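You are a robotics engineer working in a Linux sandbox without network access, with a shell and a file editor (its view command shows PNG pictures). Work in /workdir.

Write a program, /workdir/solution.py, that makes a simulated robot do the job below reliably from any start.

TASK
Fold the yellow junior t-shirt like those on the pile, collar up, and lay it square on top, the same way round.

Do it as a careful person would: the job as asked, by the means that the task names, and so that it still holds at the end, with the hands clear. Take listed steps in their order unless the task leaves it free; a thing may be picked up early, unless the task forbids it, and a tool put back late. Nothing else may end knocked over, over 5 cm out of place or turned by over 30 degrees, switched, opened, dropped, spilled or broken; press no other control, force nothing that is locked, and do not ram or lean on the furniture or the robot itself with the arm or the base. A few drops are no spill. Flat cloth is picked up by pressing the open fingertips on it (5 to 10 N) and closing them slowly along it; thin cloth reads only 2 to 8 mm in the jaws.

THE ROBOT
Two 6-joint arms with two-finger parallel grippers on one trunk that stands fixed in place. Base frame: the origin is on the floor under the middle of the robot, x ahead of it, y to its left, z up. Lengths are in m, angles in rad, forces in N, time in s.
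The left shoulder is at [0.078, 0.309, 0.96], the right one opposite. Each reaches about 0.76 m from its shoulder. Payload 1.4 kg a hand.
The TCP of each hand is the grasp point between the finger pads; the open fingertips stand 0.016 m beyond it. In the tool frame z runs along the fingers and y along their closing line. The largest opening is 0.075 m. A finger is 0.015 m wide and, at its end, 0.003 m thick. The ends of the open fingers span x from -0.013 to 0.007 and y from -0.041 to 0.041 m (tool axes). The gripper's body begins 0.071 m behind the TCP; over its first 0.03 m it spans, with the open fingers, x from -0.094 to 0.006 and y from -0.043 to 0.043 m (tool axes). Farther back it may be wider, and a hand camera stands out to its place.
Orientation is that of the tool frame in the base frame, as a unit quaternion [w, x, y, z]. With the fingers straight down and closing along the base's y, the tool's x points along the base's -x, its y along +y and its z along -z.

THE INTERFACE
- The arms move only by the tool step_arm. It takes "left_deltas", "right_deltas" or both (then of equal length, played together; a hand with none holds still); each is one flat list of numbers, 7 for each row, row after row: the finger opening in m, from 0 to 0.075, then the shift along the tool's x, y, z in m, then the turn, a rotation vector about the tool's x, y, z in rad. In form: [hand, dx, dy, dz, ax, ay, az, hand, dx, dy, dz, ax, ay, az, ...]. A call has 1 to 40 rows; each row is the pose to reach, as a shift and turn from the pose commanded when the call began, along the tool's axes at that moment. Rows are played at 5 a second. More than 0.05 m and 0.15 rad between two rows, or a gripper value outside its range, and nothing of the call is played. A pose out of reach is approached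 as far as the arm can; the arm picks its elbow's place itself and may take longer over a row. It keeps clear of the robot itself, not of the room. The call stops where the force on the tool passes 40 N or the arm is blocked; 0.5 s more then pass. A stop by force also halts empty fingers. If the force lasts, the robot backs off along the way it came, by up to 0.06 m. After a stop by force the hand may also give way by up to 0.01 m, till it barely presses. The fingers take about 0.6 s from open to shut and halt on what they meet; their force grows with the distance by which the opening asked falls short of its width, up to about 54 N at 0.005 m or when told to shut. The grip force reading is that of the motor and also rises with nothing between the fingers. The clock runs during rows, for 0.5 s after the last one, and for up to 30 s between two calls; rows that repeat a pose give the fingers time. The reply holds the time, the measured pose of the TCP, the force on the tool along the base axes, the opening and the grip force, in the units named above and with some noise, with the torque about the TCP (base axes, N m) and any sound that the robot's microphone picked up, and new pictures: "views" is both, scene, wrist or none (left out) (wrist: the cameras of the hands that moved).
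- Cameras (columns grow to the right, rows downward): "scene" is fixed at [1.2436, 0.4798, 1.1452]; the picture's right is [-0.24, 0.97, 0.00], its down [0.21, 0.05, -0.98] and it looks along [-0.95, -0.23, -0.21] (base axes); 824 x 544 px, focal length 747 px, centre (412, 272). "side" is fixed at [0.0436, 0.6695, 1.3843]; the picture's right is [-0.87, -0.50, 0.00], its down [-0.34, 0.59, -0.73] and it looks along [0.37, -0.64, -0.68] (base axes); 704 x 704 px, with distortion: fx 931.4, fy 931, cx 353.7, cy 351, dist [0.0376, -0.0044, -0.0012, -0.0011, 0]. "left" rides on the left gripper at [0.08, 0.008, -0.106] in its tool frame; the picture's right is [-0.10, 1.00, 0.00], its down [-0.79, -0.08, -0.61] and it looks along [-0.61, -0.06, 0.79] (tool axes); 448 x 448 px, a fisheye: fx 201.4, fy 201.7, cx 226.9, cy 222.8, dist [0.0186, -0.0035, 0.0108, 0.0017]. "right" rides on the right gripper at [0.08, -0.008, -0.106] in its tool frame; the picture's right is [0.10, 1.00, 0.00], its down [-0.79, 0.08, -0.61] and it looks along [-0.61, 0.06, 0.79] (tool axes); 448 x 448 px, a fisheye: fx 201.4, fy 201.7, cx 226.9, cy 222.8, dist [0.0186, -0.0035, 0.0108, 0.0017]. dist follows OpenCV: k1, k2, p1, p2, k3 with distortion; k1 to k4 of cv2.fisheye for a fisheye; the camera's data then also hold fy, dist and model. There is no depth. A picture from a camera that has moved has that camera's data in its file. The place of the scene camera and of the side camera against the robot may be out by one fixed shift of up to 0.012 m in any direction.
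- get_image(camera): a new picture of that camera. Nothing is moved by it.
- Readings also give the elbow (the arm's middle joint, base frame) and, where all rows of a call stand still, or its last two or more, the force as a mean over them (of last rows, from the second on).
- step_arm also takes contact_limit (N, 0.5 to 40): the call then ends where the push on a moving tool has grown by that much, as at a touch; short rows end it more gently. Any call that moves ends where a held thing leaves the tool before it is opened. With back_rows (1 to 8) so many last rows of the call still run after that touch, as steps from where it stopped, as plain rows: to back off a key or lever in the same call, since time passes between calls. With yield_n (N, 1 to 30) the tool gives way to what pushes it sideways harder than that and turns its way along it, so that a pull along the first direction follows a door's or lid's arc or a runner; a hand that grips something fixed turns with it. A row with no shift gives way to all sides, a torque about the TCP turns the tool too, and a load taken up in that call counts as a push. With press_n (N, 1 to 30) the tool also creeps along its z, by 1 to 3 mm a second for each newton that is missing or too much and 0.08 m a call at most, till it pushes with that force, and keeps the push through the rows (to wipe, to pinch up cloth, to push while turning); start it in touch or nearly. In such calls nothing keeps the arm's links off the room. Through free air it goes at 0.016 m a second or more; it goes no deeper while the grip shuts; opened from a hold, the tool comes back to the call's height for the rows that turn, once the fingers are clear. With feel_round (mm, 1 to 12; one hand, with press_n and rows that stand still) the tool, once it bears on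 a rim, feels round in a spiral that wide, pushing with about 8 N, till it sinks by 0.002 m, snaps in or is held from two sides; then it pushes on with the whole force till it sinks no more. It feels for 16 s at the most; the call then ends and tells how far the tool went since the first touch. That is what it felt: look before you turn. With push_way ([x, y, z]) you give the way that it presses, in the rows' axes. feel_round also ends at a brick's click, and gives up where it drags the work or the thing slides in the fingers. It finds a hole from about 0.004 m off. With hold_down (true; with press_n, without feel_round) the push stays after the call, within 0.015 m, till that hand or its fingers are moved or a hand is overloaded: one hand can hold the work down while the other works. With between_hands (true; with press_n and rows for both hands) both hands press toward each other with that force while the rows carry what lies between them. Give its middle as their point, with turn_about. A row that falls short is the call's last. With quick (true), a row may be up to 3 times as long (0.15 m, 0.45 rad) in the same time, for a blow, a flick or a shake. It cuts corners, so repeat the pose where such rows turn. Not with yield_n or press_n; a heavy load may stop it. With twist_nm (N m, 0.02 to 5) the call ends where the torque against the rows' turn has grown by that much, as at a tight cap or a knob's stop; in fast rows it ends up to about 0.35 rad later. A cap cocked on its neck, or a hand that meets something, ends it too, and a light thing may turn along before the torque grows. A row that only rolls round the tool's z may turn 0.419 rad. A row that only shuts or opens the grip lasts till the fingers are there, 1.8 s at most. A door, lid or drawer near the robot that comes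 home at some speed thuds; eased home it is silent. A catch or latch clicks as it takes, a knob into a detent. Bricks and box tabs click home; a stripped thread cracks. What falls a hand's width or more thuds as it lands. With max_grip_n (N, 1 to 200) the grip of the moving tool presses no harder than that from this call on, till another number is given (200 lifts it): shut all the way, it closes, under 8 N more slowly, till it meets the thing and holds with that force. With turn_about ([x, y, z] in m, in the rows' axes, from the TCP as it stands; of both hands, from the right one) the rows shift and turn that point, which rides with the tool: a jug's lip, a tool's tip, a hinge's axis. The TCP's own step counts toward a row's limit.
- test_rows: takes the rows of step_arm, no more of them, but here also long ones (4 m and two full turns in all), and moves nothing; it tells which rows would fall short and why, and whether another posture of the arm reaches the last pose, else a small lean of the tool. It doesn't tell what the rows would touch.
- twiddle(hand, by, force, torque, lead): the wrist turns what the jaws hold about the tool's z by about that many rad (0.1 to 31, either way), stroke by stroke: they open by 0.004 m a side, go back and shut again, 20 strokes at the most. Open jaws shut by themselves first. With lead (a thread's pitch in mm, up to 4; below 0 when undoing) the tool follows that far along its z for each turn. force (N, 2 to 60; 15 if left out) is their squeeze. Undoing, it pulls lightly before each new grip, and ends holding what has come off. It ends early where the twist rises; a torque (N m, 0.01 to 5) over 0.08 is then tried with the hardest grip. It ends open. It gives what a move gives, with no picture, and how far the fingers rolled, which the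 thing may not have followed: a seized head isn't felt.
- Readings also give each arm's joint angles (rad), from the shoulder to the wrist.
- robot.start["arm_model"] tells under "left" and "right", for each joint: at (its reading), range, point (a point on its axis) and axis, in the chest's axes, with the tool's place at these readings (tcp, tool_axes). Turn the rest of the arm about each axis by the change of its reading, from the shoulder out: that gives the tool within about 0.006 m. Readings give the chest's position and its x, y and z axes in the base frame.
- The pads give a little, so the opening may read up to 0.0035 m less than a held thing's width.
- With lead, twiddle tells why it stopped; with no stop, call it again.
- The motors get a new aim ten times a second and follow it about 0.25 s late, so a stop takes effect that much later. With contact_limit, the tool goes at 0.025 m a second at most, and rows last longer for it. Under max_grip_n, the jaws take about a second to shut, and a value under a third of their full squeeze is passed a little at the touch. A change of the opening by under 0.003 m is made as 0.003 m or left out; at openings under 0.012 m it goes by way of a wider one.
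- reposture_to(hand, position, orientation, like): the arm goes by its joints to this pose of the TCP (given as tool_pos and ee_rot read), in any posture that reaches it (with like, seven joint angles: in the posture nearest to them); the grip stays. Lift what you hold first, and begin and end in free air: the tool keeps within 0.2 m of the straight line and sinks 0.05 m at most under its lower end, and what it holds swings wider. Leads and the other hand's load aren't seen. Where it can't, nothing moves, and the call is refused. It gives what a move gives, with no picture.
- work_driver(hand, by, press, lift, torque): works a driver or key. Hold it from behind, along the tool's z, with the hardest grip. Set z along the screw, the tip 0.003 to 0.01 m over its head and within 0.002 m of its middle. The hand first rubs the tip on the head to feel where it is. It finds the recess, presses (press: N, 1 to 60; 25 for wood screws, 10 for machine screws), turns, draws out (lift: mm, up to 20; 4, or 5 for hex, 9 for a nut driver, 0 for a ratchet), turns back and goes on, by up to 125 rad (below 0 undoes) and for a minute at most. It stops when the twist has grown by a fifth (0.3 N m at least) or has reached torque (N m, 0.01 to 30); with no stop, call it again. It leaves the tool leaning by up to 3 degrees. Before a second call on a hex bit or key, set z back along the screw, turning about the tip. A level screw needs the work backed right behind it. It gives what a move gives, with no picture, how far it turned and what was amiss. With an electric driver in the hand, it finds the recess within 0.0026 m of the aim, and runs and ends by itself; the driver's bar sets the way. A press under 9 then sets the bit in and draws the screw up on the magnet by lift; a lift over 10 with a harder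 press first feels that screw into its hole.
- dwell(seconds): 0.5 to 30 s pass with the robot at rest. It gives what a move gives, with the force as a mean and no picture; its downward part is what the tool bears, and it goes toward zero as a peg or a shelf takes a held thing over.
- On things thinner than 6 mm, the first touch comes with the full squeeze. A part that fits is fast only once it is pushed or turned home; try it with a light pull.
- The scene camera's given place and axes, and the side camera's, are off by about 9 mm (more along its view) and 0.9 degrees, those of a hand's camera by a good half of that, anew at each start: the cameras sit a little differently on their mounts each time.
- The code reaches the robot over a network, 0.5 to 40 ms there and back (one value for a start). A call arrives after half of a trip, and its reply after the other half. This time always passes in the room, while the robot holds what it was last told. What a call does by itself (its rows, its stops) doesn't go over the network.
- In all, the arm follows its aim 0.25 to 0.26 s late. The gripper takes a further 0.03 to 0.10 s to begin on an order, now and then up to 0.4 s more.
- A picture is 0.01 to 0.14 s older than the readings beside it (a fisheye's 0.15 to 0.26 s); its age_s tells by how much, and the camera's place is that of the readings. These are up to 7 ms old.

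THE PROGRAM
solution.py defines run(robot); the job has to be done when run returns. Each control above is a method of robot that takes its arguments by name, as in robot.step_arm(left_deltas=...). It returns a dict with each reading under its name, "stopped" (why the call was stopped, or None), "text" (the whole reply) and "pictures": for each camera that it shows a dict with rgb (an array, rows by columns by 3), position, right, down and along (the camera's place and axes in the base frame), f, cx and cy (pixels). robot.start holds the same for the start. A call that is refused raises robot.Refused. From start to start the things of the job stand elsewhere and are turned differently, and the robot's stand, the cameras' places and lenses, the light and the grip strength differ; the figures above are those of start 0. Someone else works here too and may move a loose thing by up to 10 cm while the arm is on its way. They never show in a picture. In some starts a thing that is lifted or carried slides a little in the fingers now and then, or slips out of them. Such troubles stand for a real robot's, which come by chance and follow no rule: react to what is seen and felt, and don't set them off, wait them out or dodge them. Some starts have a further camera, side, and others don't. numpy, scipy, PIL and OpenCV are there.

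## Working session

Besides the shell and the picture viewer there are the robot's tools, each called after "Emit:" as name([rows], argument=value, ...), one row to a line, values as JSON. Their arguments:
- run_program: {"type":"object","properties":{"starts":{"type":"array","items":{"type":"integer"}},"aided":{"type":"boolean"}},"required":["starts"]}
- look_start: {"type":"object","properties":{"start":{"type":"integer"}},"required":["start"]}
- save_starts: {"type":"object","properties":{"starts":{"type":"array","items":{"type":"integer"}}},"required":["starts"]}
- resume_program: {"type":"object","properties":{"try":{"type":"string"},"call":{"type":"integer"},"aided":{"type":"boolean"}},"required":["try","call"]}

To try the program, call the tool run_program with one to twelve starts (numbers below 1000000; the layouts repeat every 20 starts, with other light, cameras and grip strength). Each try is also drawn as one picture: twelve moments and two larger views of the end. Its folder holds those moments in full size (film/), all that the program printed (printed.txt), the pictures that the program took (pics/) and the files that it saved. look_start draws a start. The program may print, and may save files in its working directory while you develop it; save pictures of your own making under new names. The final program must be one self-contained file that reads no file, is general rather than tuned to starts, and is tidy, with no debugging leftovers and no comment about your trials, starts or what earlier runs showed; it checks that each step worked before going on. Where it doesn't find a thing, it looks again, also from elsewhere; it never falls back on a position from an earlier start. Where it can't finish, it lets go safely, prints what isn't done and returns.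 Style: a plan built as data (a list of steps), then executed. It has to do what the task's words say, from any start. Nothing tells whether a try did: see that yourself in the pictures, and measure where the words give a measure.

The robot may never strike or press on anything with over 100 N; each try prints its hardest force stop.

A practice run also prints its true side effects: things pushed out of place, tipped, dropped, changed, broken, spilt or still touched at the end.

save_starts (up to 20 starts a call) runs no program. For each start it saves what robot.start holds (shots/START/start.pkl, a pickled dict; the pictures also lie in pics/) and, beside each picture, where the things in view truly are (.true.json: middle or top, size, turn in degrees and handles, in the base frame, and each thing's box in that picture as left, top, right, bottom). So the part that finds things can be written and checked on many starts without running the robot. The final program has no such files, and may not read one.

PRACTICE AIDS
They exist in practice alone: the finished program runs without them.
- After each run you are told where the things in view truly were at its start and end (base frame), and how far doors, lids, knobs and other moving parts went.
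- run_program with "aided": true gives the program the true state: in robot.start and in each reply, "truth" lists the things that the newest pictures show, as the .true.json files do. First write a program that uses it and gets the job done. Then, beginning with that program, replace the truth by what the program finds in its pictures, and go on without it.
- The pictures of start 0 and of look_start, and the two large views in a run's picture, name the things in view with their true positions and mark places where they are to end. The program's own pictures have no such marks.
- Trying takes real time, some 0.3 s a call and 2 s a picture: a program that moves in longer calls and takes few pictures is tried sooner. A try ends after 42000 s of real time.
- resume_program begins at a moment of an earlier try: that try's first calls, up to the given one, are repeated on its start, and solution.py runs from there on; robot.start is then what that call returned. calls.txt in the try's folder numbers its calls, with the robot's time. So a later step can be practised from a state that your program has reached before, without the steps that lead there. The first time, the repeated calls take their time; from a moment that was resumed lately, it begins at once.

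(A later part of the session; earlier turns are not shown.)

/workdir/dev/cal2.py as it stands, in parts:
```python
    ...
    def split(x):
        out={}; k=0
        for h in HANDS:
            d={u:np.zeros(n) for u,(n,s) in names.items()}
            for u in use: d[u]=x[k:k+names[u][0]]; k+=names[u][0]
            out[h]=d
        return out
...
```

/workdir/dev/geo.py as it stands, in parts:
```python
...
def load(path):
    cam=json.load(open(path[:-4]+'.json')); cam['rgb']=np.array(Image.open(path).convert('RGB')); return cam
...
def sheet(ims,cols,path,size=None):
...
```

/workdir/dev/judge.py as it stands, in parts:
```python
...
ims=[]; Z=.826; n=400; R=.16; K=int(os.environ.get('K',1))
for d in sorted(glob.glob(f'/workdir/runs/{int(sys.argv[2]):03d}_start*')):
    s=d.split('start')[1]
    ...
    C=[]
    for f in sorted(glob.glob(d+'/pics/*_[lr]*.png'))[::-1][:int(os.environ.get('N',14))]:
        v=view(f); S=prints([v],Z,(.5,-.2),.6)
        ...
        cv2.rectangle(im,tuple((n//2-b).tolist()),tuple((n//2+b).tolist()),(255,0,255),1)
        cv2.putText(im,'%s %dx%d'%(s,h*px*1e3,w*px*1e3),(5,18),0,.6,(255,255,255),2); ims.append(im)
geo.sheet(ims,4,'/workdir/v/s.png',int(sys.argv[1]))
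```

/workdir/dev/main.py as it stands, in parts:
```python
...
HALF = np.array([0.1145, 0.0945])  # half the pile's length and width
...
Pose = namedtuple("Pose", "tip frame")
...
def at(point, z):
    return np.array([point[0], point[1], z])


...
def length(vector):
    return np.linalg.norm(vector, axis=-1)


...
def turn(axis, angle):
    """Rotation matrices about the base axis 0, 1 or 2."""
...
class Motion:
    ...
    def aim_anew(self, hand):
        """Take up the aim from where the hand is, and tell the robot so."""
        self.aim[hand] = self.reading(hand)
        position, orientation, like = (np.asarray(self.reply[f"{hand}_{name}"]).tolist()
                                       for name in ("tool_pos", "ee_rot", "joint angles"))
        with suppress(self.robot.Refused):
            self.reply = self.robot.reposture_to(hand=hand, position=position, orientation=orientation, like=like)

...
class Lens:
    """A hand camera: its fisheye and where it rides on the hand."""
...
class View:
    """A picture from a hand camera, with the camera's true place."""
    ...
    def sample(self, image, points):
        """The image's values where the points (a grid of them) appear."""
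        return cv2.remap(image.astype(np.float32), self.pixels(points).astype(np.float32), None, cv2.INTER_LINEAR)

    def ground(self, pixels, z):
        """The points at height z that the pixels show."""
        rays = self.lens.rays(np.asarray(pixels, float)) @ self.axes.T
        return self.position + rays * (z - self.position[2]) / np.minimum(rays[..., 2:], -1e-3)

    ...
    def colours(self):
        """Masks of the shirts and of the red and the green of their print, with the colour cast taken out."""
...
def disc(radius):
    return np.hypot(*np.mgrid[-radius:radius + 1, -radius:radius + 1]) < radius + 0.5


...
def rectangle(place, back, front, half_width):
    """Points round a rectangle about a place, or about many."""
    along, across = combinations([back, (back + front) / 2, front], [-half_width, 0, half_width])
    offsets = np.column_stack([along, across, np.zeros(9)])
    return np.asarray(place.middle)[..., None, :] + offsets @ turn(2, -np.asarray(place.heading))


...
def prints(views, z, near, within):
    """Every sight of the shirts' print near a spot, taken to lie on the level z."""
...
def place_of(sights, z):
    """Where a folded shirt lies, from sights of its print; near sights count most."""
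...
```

View /workdir/v/s.png

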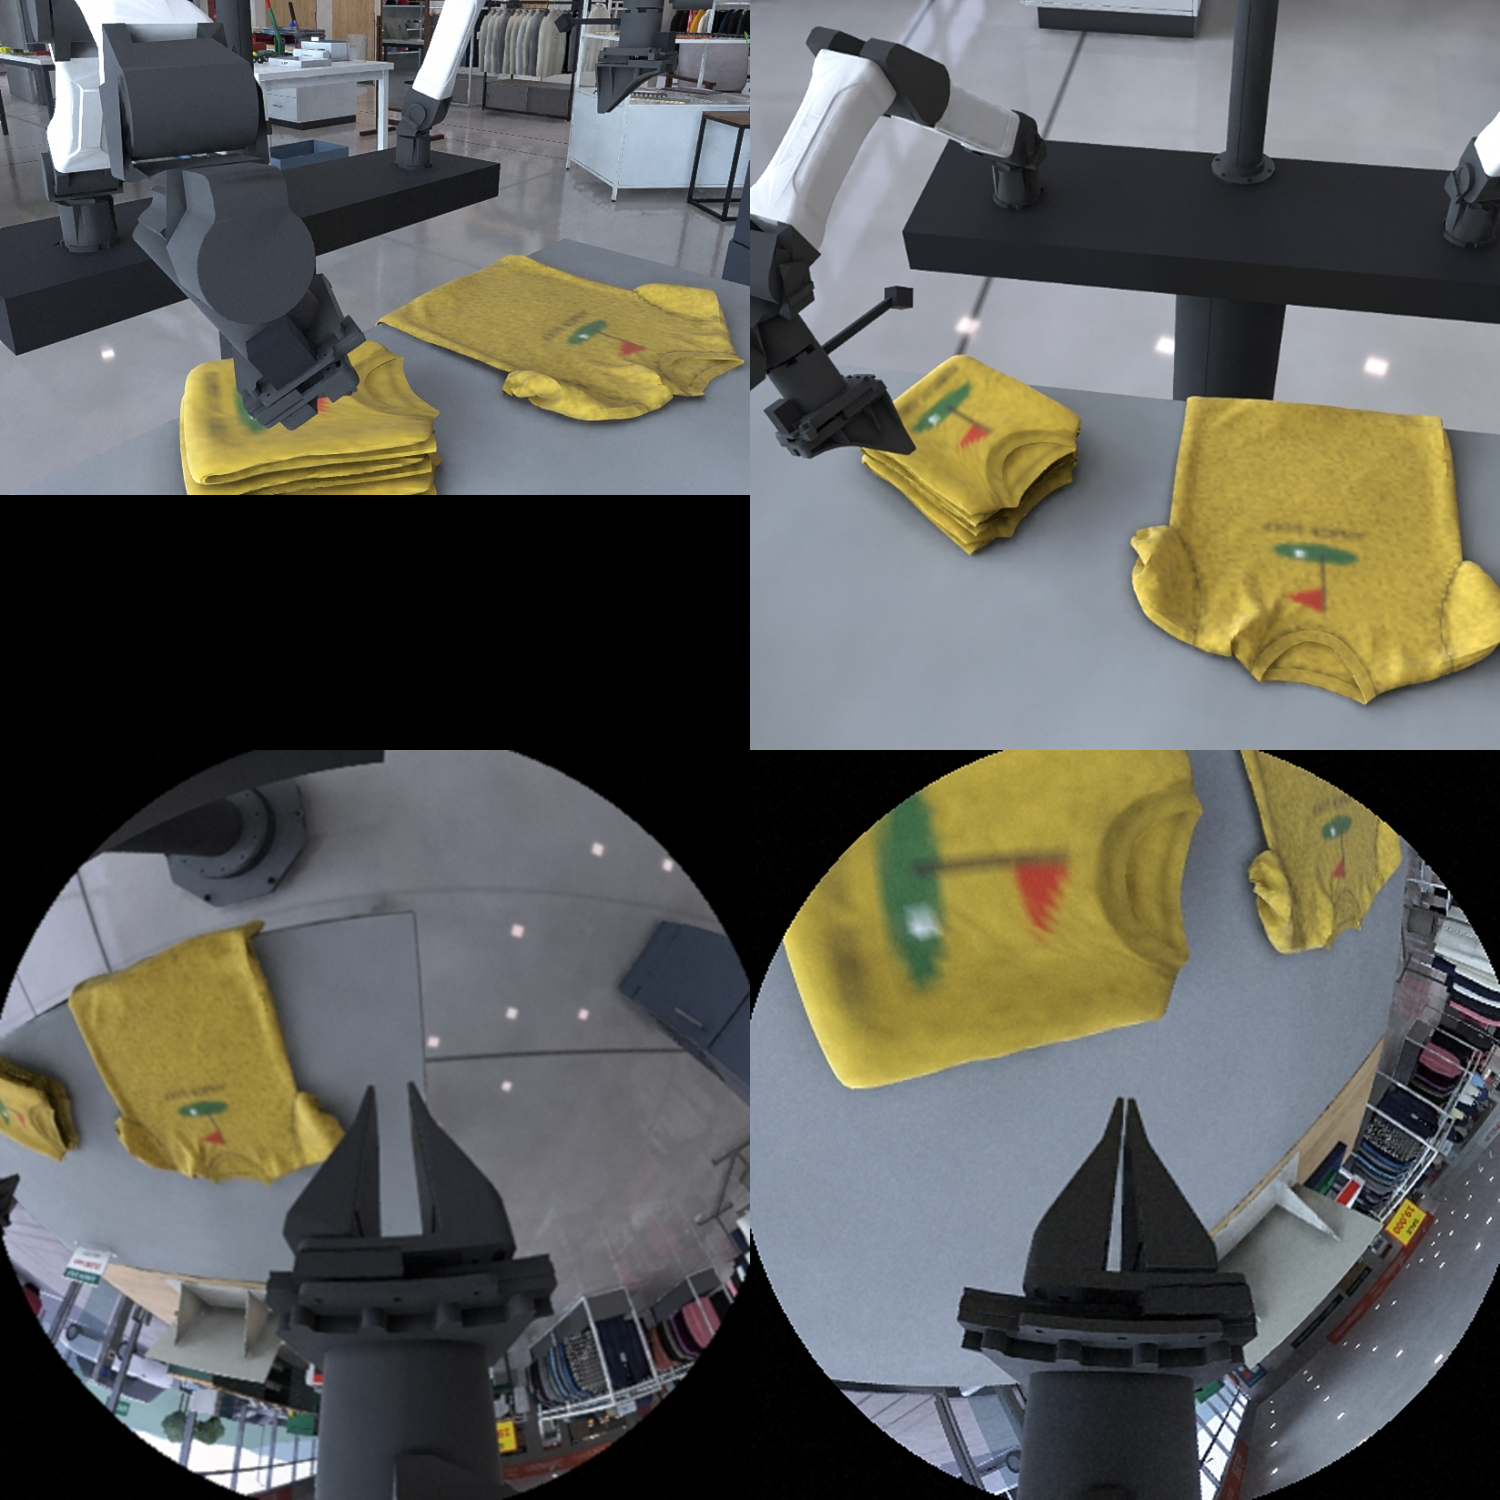

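```bash
cd /workdir/dev; cat > judge2.py <<'EOF'
#!/usr/bin/env python3
"""judge2.py size RUN [starts]: like judge.py, with the print as ruler (level chosen so that the print has its true size)"""
import sys,os,glob
from main import *
import geo
def view(f):
    c=geo.load(f); v=View.__new__(View); v.rgb=c['rgb']; v.position=np.array(c['position'])
    v.lens=Lens(c,Pose(np.zeros(3),np.eye(3))); v.axes=v.lens.mount.frame; v.clear=v.lens.clear>0; v.yellow,v.red,v.green=v.colours(); return v
n=400; R=.16; px=2*R/(n-1); GREEN_LENGTH=float(os.environ.get('G',.088))
def grid(p,z):
    a=np.linspace(R,-R,n); return np.stack(np.meshgrid(a,a,[0.],indexing='ij'),-1)[:,:,0]@turn(2,p.heading).T+at(p.middle,z)
def ruler(v,s,z):
    p=place_of([s],z); m=ndimage.binary_fill_holes(ndimage.binary_closing(v.sample(v.green,grid(p,z))>.5,disc(4))); L,k=ndimage.label(m)
    P=np.argwhere(L==np.argmax(np.bincount(L.ravel())[1:])+1); return 4*np.sqrt(np.linalg.eigvalsh(np.cov(P.T))[-1])*px,length(v.ground(s[1],z)-v.ground(s[2],z))
ims=[]
for d in sorted(glob.glob(f'/workdir/runs/{int(sys.argv[2]):03d}_start*')):
    s=d.split('start')[1]
    if sys.argv[3:] and s not in sys.argv[3:]: continue
    C=[]; F=sorted(glob.glob(d+'/pics/*_[lr]*.png'))
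    for f in F[::-1][:int(os.environ.get('N',12))]:
        v=view(f); z=.826; S=prints([v],z,(.5,-.2),.6)
        if not S: continue
        g,fg=ruler(v,S[0],z); k=(g/GREEN_LENGTH+fg/.0596)/2; z=v.position[2]-(v.position[2]-z)/k
        if z<.805: continue
        p=place_of(S[:1],z); G=grid(p,z); clear=v.sample(v.clear,G)[40:-40,60:-60].mean()
        m=ndimage.binary_opening(v.sample(v.yellow,G)>.5,disc(3)); L,_=ndimage.label(m); m=L==L[n//2,n//2]
        (cx,cy),(w,h),an=cv2.minAreaRect(np.argwhere(m)[:,::-1].astype('f4'))
        if abs(an)>45: w,h,an=h,w,an-90*np.sign(an)
        M=cv2.getRotationMatrix2D((cx,cy),an,1); M[:,2]+=[n/2-cx,n/2-cy]
        off=length(at(v.position-p.middle,0))/(v.position[2]-z)
        C.append((off+10*(1-clear),h*px,w*px,g,fg,cv2.warpAffine(v.sample(v.rgb,G).astype('u1'),M,(n,n))))
    C.sort(key=lambda c:c[0]); print(s,*['[%.2f %dx%d]'%(c[0],c[1]*1e3,c[2]*1e3) for c in C[:5]],'green/flag %.3f'%np.median([c[3]/c[4] for c in C]))
    _,h,w,_,_,im=C[0]; b=(HALF[::-1]/px).astype(int)
    cv2.rectangle(im,tuple((n//2-b).tolist()),tuple((n//2+b).tolist()),(255,0,255),1)
    cv2.putText(im,'%s %dx%d'%(s,h*1e3,w*1e3),(5,18),0,.6,(255,255,255),2); ims.append(im)
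geo.sheet(ims,4,'/workdir/v/s.png',int(sys.argv[1]))
EOF
python3 judge2.py 400 124; echo; rm -f ../v/s.png; python3 judge2.py 400 125
```

```text
384 [0.86 232x211] [0.97 251x216] [1.08 257x217] [1.23 216x221] [1.86 221x211] green/flag 1.503
386 [1.30 243x234] [1.82 237x223] green/flag 1.635
400 [0.52 231x220] [1.13 230x214] [1.58 228x224] [2.01 224x220] [2.75 226x218] green/flag 1.650
401 [0.79 238x200] [0.81 243x200] [0.87 257x201] [0.91 241x199] [1.13 242x199] green/flag 1.563
404 [0.87 254x207] [0.90 248x209] [0.98 235x203] [1.47 221x207] [1.71 231x196] green/flag 1.593
405 [0.56 242x213] [0.57 241x212] [0.82 237x200] [0.84 238x201] [0.95 235x211] green/flag 1.519
406 [0.86 261x208] [0.89 265x208] [1.17 236x200] [1.26 228x211] [1.36 229x210] green/flag 1.497
409 [0.58 258x207] [0.61 240x200] [0.62 240x200] [0.73 241x206] [0.74 233x201] green/flag 1.591
410 [0.67 272x210] [0.68 245x205] [1.00 235x205] [1.03 242x201] [1.03 259x218] green/flag 1.553
417 [0.42 233x202] [0.44 234x202] [0.59 262x205] [0.64 245x200] [0.64 247x202] green/flag 1.540
418 [0.54 264x217] [0.70 264x220] [0.70 239x209] [0.71 240x209] [0.71 265x221] green/flag 1.521
419 [0.83 238x206] [1.03 234x197] [1.03 233x196] [1.81 232x198] [1.82 232x197] green/flag 1.578

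340 [1.04 222x217] [1.06 235x216] [1.22 222x215] [1.49 221x213] [2.01 221x215] green/flag 1.612
341 [0.98 218x194] [1.08 220x196] [1.69 223x197] [1.77 216x200] [1.84 218x196] green/flag 1.588
342 [0.56 227x199] [0.82 234x195] [0.92 227x197] [1.07 237x214] [1.60 221x197] green/flag 1.532
343 [0.54 226x192] [0.74 225x191] [0.77 216x190] [1.03 222x191] [2.18 220x194] green/flag 1.640
344 [0.84 251x203] [0.91 247x195] [1.04 263x193] [1.21 238x195] [1.31 240x197] green/flag 1.620
345 [0.55 248x213] [0.64 237x207] [0.64 237x205] [0.79 252x200] [0.94 245x217] green/flag 1.639
346 [0.87 242x220] [0.94 231x214] [1.13 268x216] [1.70 240x214] [1.71 236x213] green/flag 1.546
347 [0.87 229x209] [1.06 224x203] [1.16 223x202] [1.26 222x203] [1.50 230x206] green/flag 1.572
348 [0.44 230x197] [0.69 243x212] [0.90 229x202] [1.37 225x194] [1.68 226x195] green/flag 1.591
349 [0.58 256x205] [0.69 237x203] [0.80 253x198] [0.98 249x202] [1.04 232x197] green/flag 1.576
350 [0.82 245x223] [0.90 221x198] [1.07 220x198] [1.24 229x192] [1.31 300x211] green/flag 1.604
351 [0.89 239x197] [0.93 234x199] [1.07 241x206] [1.65 262x220] [1.86 238x200] green/flag 1.513
```

View /workdir/v/s.png

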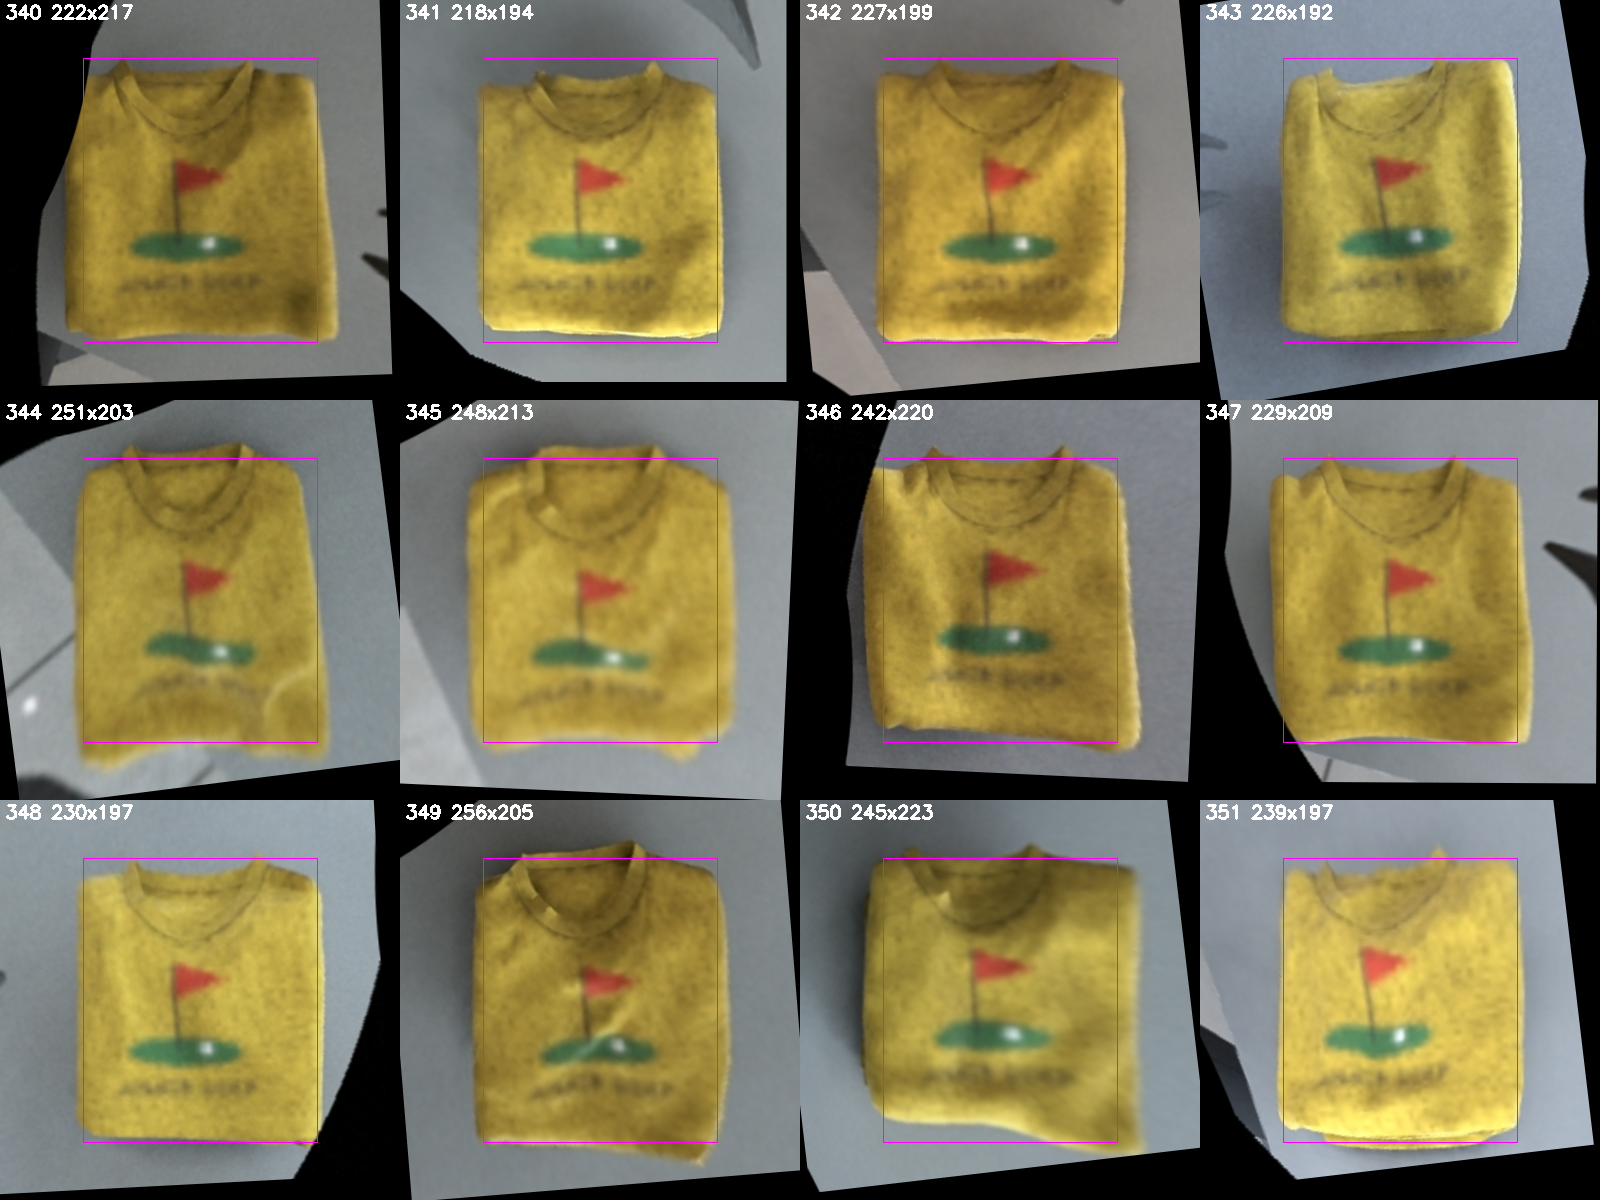

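```bash
cd /workdir; cmp solution.py dev/final_125.py && echo same; wc -l solution.py; ls; ls runs 2>/dev/null | tail -5
```

```text
same
1806 solution.py
dev
pics
runs
shots
solution.py
src
start0
v
125_start348
125_start349
125_start350
125_start351
126_start343
```

```bash
cd /workdir; cat dev/raw.py; cat dev/judge2.py; ls runs/125_start350 runs/125_start350/pics | tail -40; tail -20 runs/125_start350/printed.txt
```

```text
#!/usr/bin/env python3
"""raw.py size cols run/pic ...: raw pictures"""
import sys,geo,cv2,numpy as np,glob
from PIL import Image
ims=[]
for a in sys.argv[3:]:
    d,ps=a.split('/')
    for p in ps.split(','):
        f=glob.glob(f'/workdir/runs/{d}/pics/{p}*.png')[0]; im=np.array(Image.open(f).convert('RGB'))
        if im.shape[0]==448: im=cv2.resize(im[0:330,60:390],(500,500),interpolation=cv2.INTER_CUBIC)
        cv2.putText(im,d[-3:]+' '+p,(5,20),0,.7,(255,255,255),2); ims.append(im)
geo.sheet(ims,int(sys.argv[2]),'/workdir/v/s.png',int(sys.argv[1]))
#!/usr/bin/env python3
"""judge2.py size RUN [starts]: like judge.py, with the print as ruler (level chosen so that the print has its true size)"""
import sys,os,glob
from main import *
import geo
def view(f):
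    c=geo.load(f); v=View.__new__(View); v.rgb=c['rgb']; v.position=np.array(c['position'])
    v.lens=Lens(c,Pose(np.zeros(3),np.eye(3))); v.axes=v.lens.mount.frame; v.clear=v.lens.clear>0; v.yellow,v.red,v.green=v.colours(); return v
n=400; R=.16; px=2*R/(n-1); GREEN_LENGTH=float(os.environ.get('G',.088))
def grid(p,z):
    a=np.linspace(R,-R,n); return np.stack(np.meshgrid(a,a,[0.],indexing='ij'),-1)[:,:,0]@turn(2,p.heading).T+at(p.middle,z)
def ruler(v,s,z):
    p=place_of([s],z); m=ndimage.binary_fill_holes(ndimage.binary_closing(v.sample(v.green,grid(p,z))>.5,disc(4))); L,k=ndimage.label(m)
    P=np.argwhere(L==np.argmax(np.bincount(L.ravel())[1:])+1); return 4*np.sqrt(np.linalg.eigvalsh(np.cov(P.T))[-1])*px,length(v.ground(s[1],z)-v.ground(s[2],z))
ims=[]
for d in sorted(glob.glob(f'/workdir/runs/{int(sys.argv[2]):03d}_start*')):
    s=d.split('start')[1]
    if sys.argv[3:] and s not in sys.argv[3:]: continue
    C=[]; F=sorted(glob.glob(d+'/pics/*_[lr]*.png'))
    for f in F[::-1][:int(os.environ.get('N',12))]:
        v=view(f); z=.826; S=prints([v],z,(.5,-.2),.6)
        if not S: continue
        g,fg=ruler(v,S[0],z); k=(g/GREEN_LENGTH+fg/.0596)/2; z=v.position[2]-(v.position[2]-z)/k
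        if z<.805: continue
        p=place_of(S[:1],z); G=grid(p,z); clear=v.sample(v.clear,G)[40:-40,60:-60].mean()
        m=ndimage.binary_opening(v.sample(v.yellow,G)>.5,disc(3)); L,_=ndimage.label(m); m=L==L[n//2,n//2]
        (cx,cy),(w,h),an=cv2.minAreaRect(np.argwhere(m)[:,::-1].astype('f4'))
        if abs(an)>45: w,h,an=h,w,an-90*np.sign(an)
        M=cv2.getRotationMatrix2D((cx,cy),an,1); M[:,2]+=[n/2-cx,n/2-cy]
        off=length(at(v.position-p.middle,0))/(v.position[2]-z)
        C.append((off+10*(1-clear),h*px,w*px,g,fg,cv2.warpAffine(v.sample(v.rgb,G).astype('u1'),M,(n,n))))
    C.sort(key=lambda c:c[0]); print(s,*['[%.2f %dx%d]'%(c[0],c[1]*1e3,c[2]*1e3) for c in C[:5]],'green/flag %.3f'%np.median([c[3]/c[4] for c in C]))
    _,h,w,_,_,im=C[0]; b=(HALF[::-1]/px).astype(int)
    cv2.rectangle(im,tuple((n//2-b).tolist()),tuple((n//2+b).tolist()),(255,0,255),1)
    cv2.putText(im,'%s %dx%d'%(s,h*1e3,w*1e3),(5,18),0,.6,(255,255,255),2); ims.append(im)
geo.sheet(ims,4,'/workdir/v/s.png',int(sys.argv[1]))
130_left.json
130_left.png
130_right.json
130_right.png
131_left.json
131_left.png
131_right.json
131_right.png
143_left.json
143_left.png
143_right.json
143_right.png
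144_left.json
144_left.png
144_right.json
144_right.png
162_left.json
162_left.png
162_right.json
162_right.png
163_left.json
163_left.png
163_right.json
163_right.png
165_left.json
165_left.png
165_right.json
165_right.png
181_left.json
181_left.png
181_right.json
181_right.png
196_left.json
196_left.png
196_right.json
196_right.png
212_left.json
212_left.png
212_right.json
212_right.png
The shirt lies folded on the pile.
```

```bash
cd /workdir; ls runs/125_start350 runs/125_start350/film; ls runs/125_start340/pics | tail -12;  ls runs/125_start346/pics | tail -12; ls runs/125_start344/pics | tail -8; ls runs/125_start350/pics | grep -v -e left -e right
```

```text
runs/125_start350:
calls.txt
film
film.png
pics
printed.txt
solution.py

runs/125_start350/film:
00_0s.png
01_22s.png
02_61s.png
03_81s.png
04_105s.png
05_134s.png
06_185s.png
07_220s.png
08_261s.png
09_316s.png
10_374s.png
11_427s.png
543_left.json
543_left.png
543_right.json
543_right.png
558_left.json
558_left.png
558_right.json
558_right.png
572_left.json
572_left.png
572_right.json
572_right.png
259_left.json
259_left.png
259_right.json
259_right.png
275_left.json
275_left.png
275_right.json
275_right.png
291_left.json
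291_left.png
291_right.json
291_right.png
207_left.json
207_left.png
207_right.json
207_right.png
224_left.json
224_left.png
224_right.json
224_right.png
000_scene.json
000_scene.png
000_side.json
000_side.png
```

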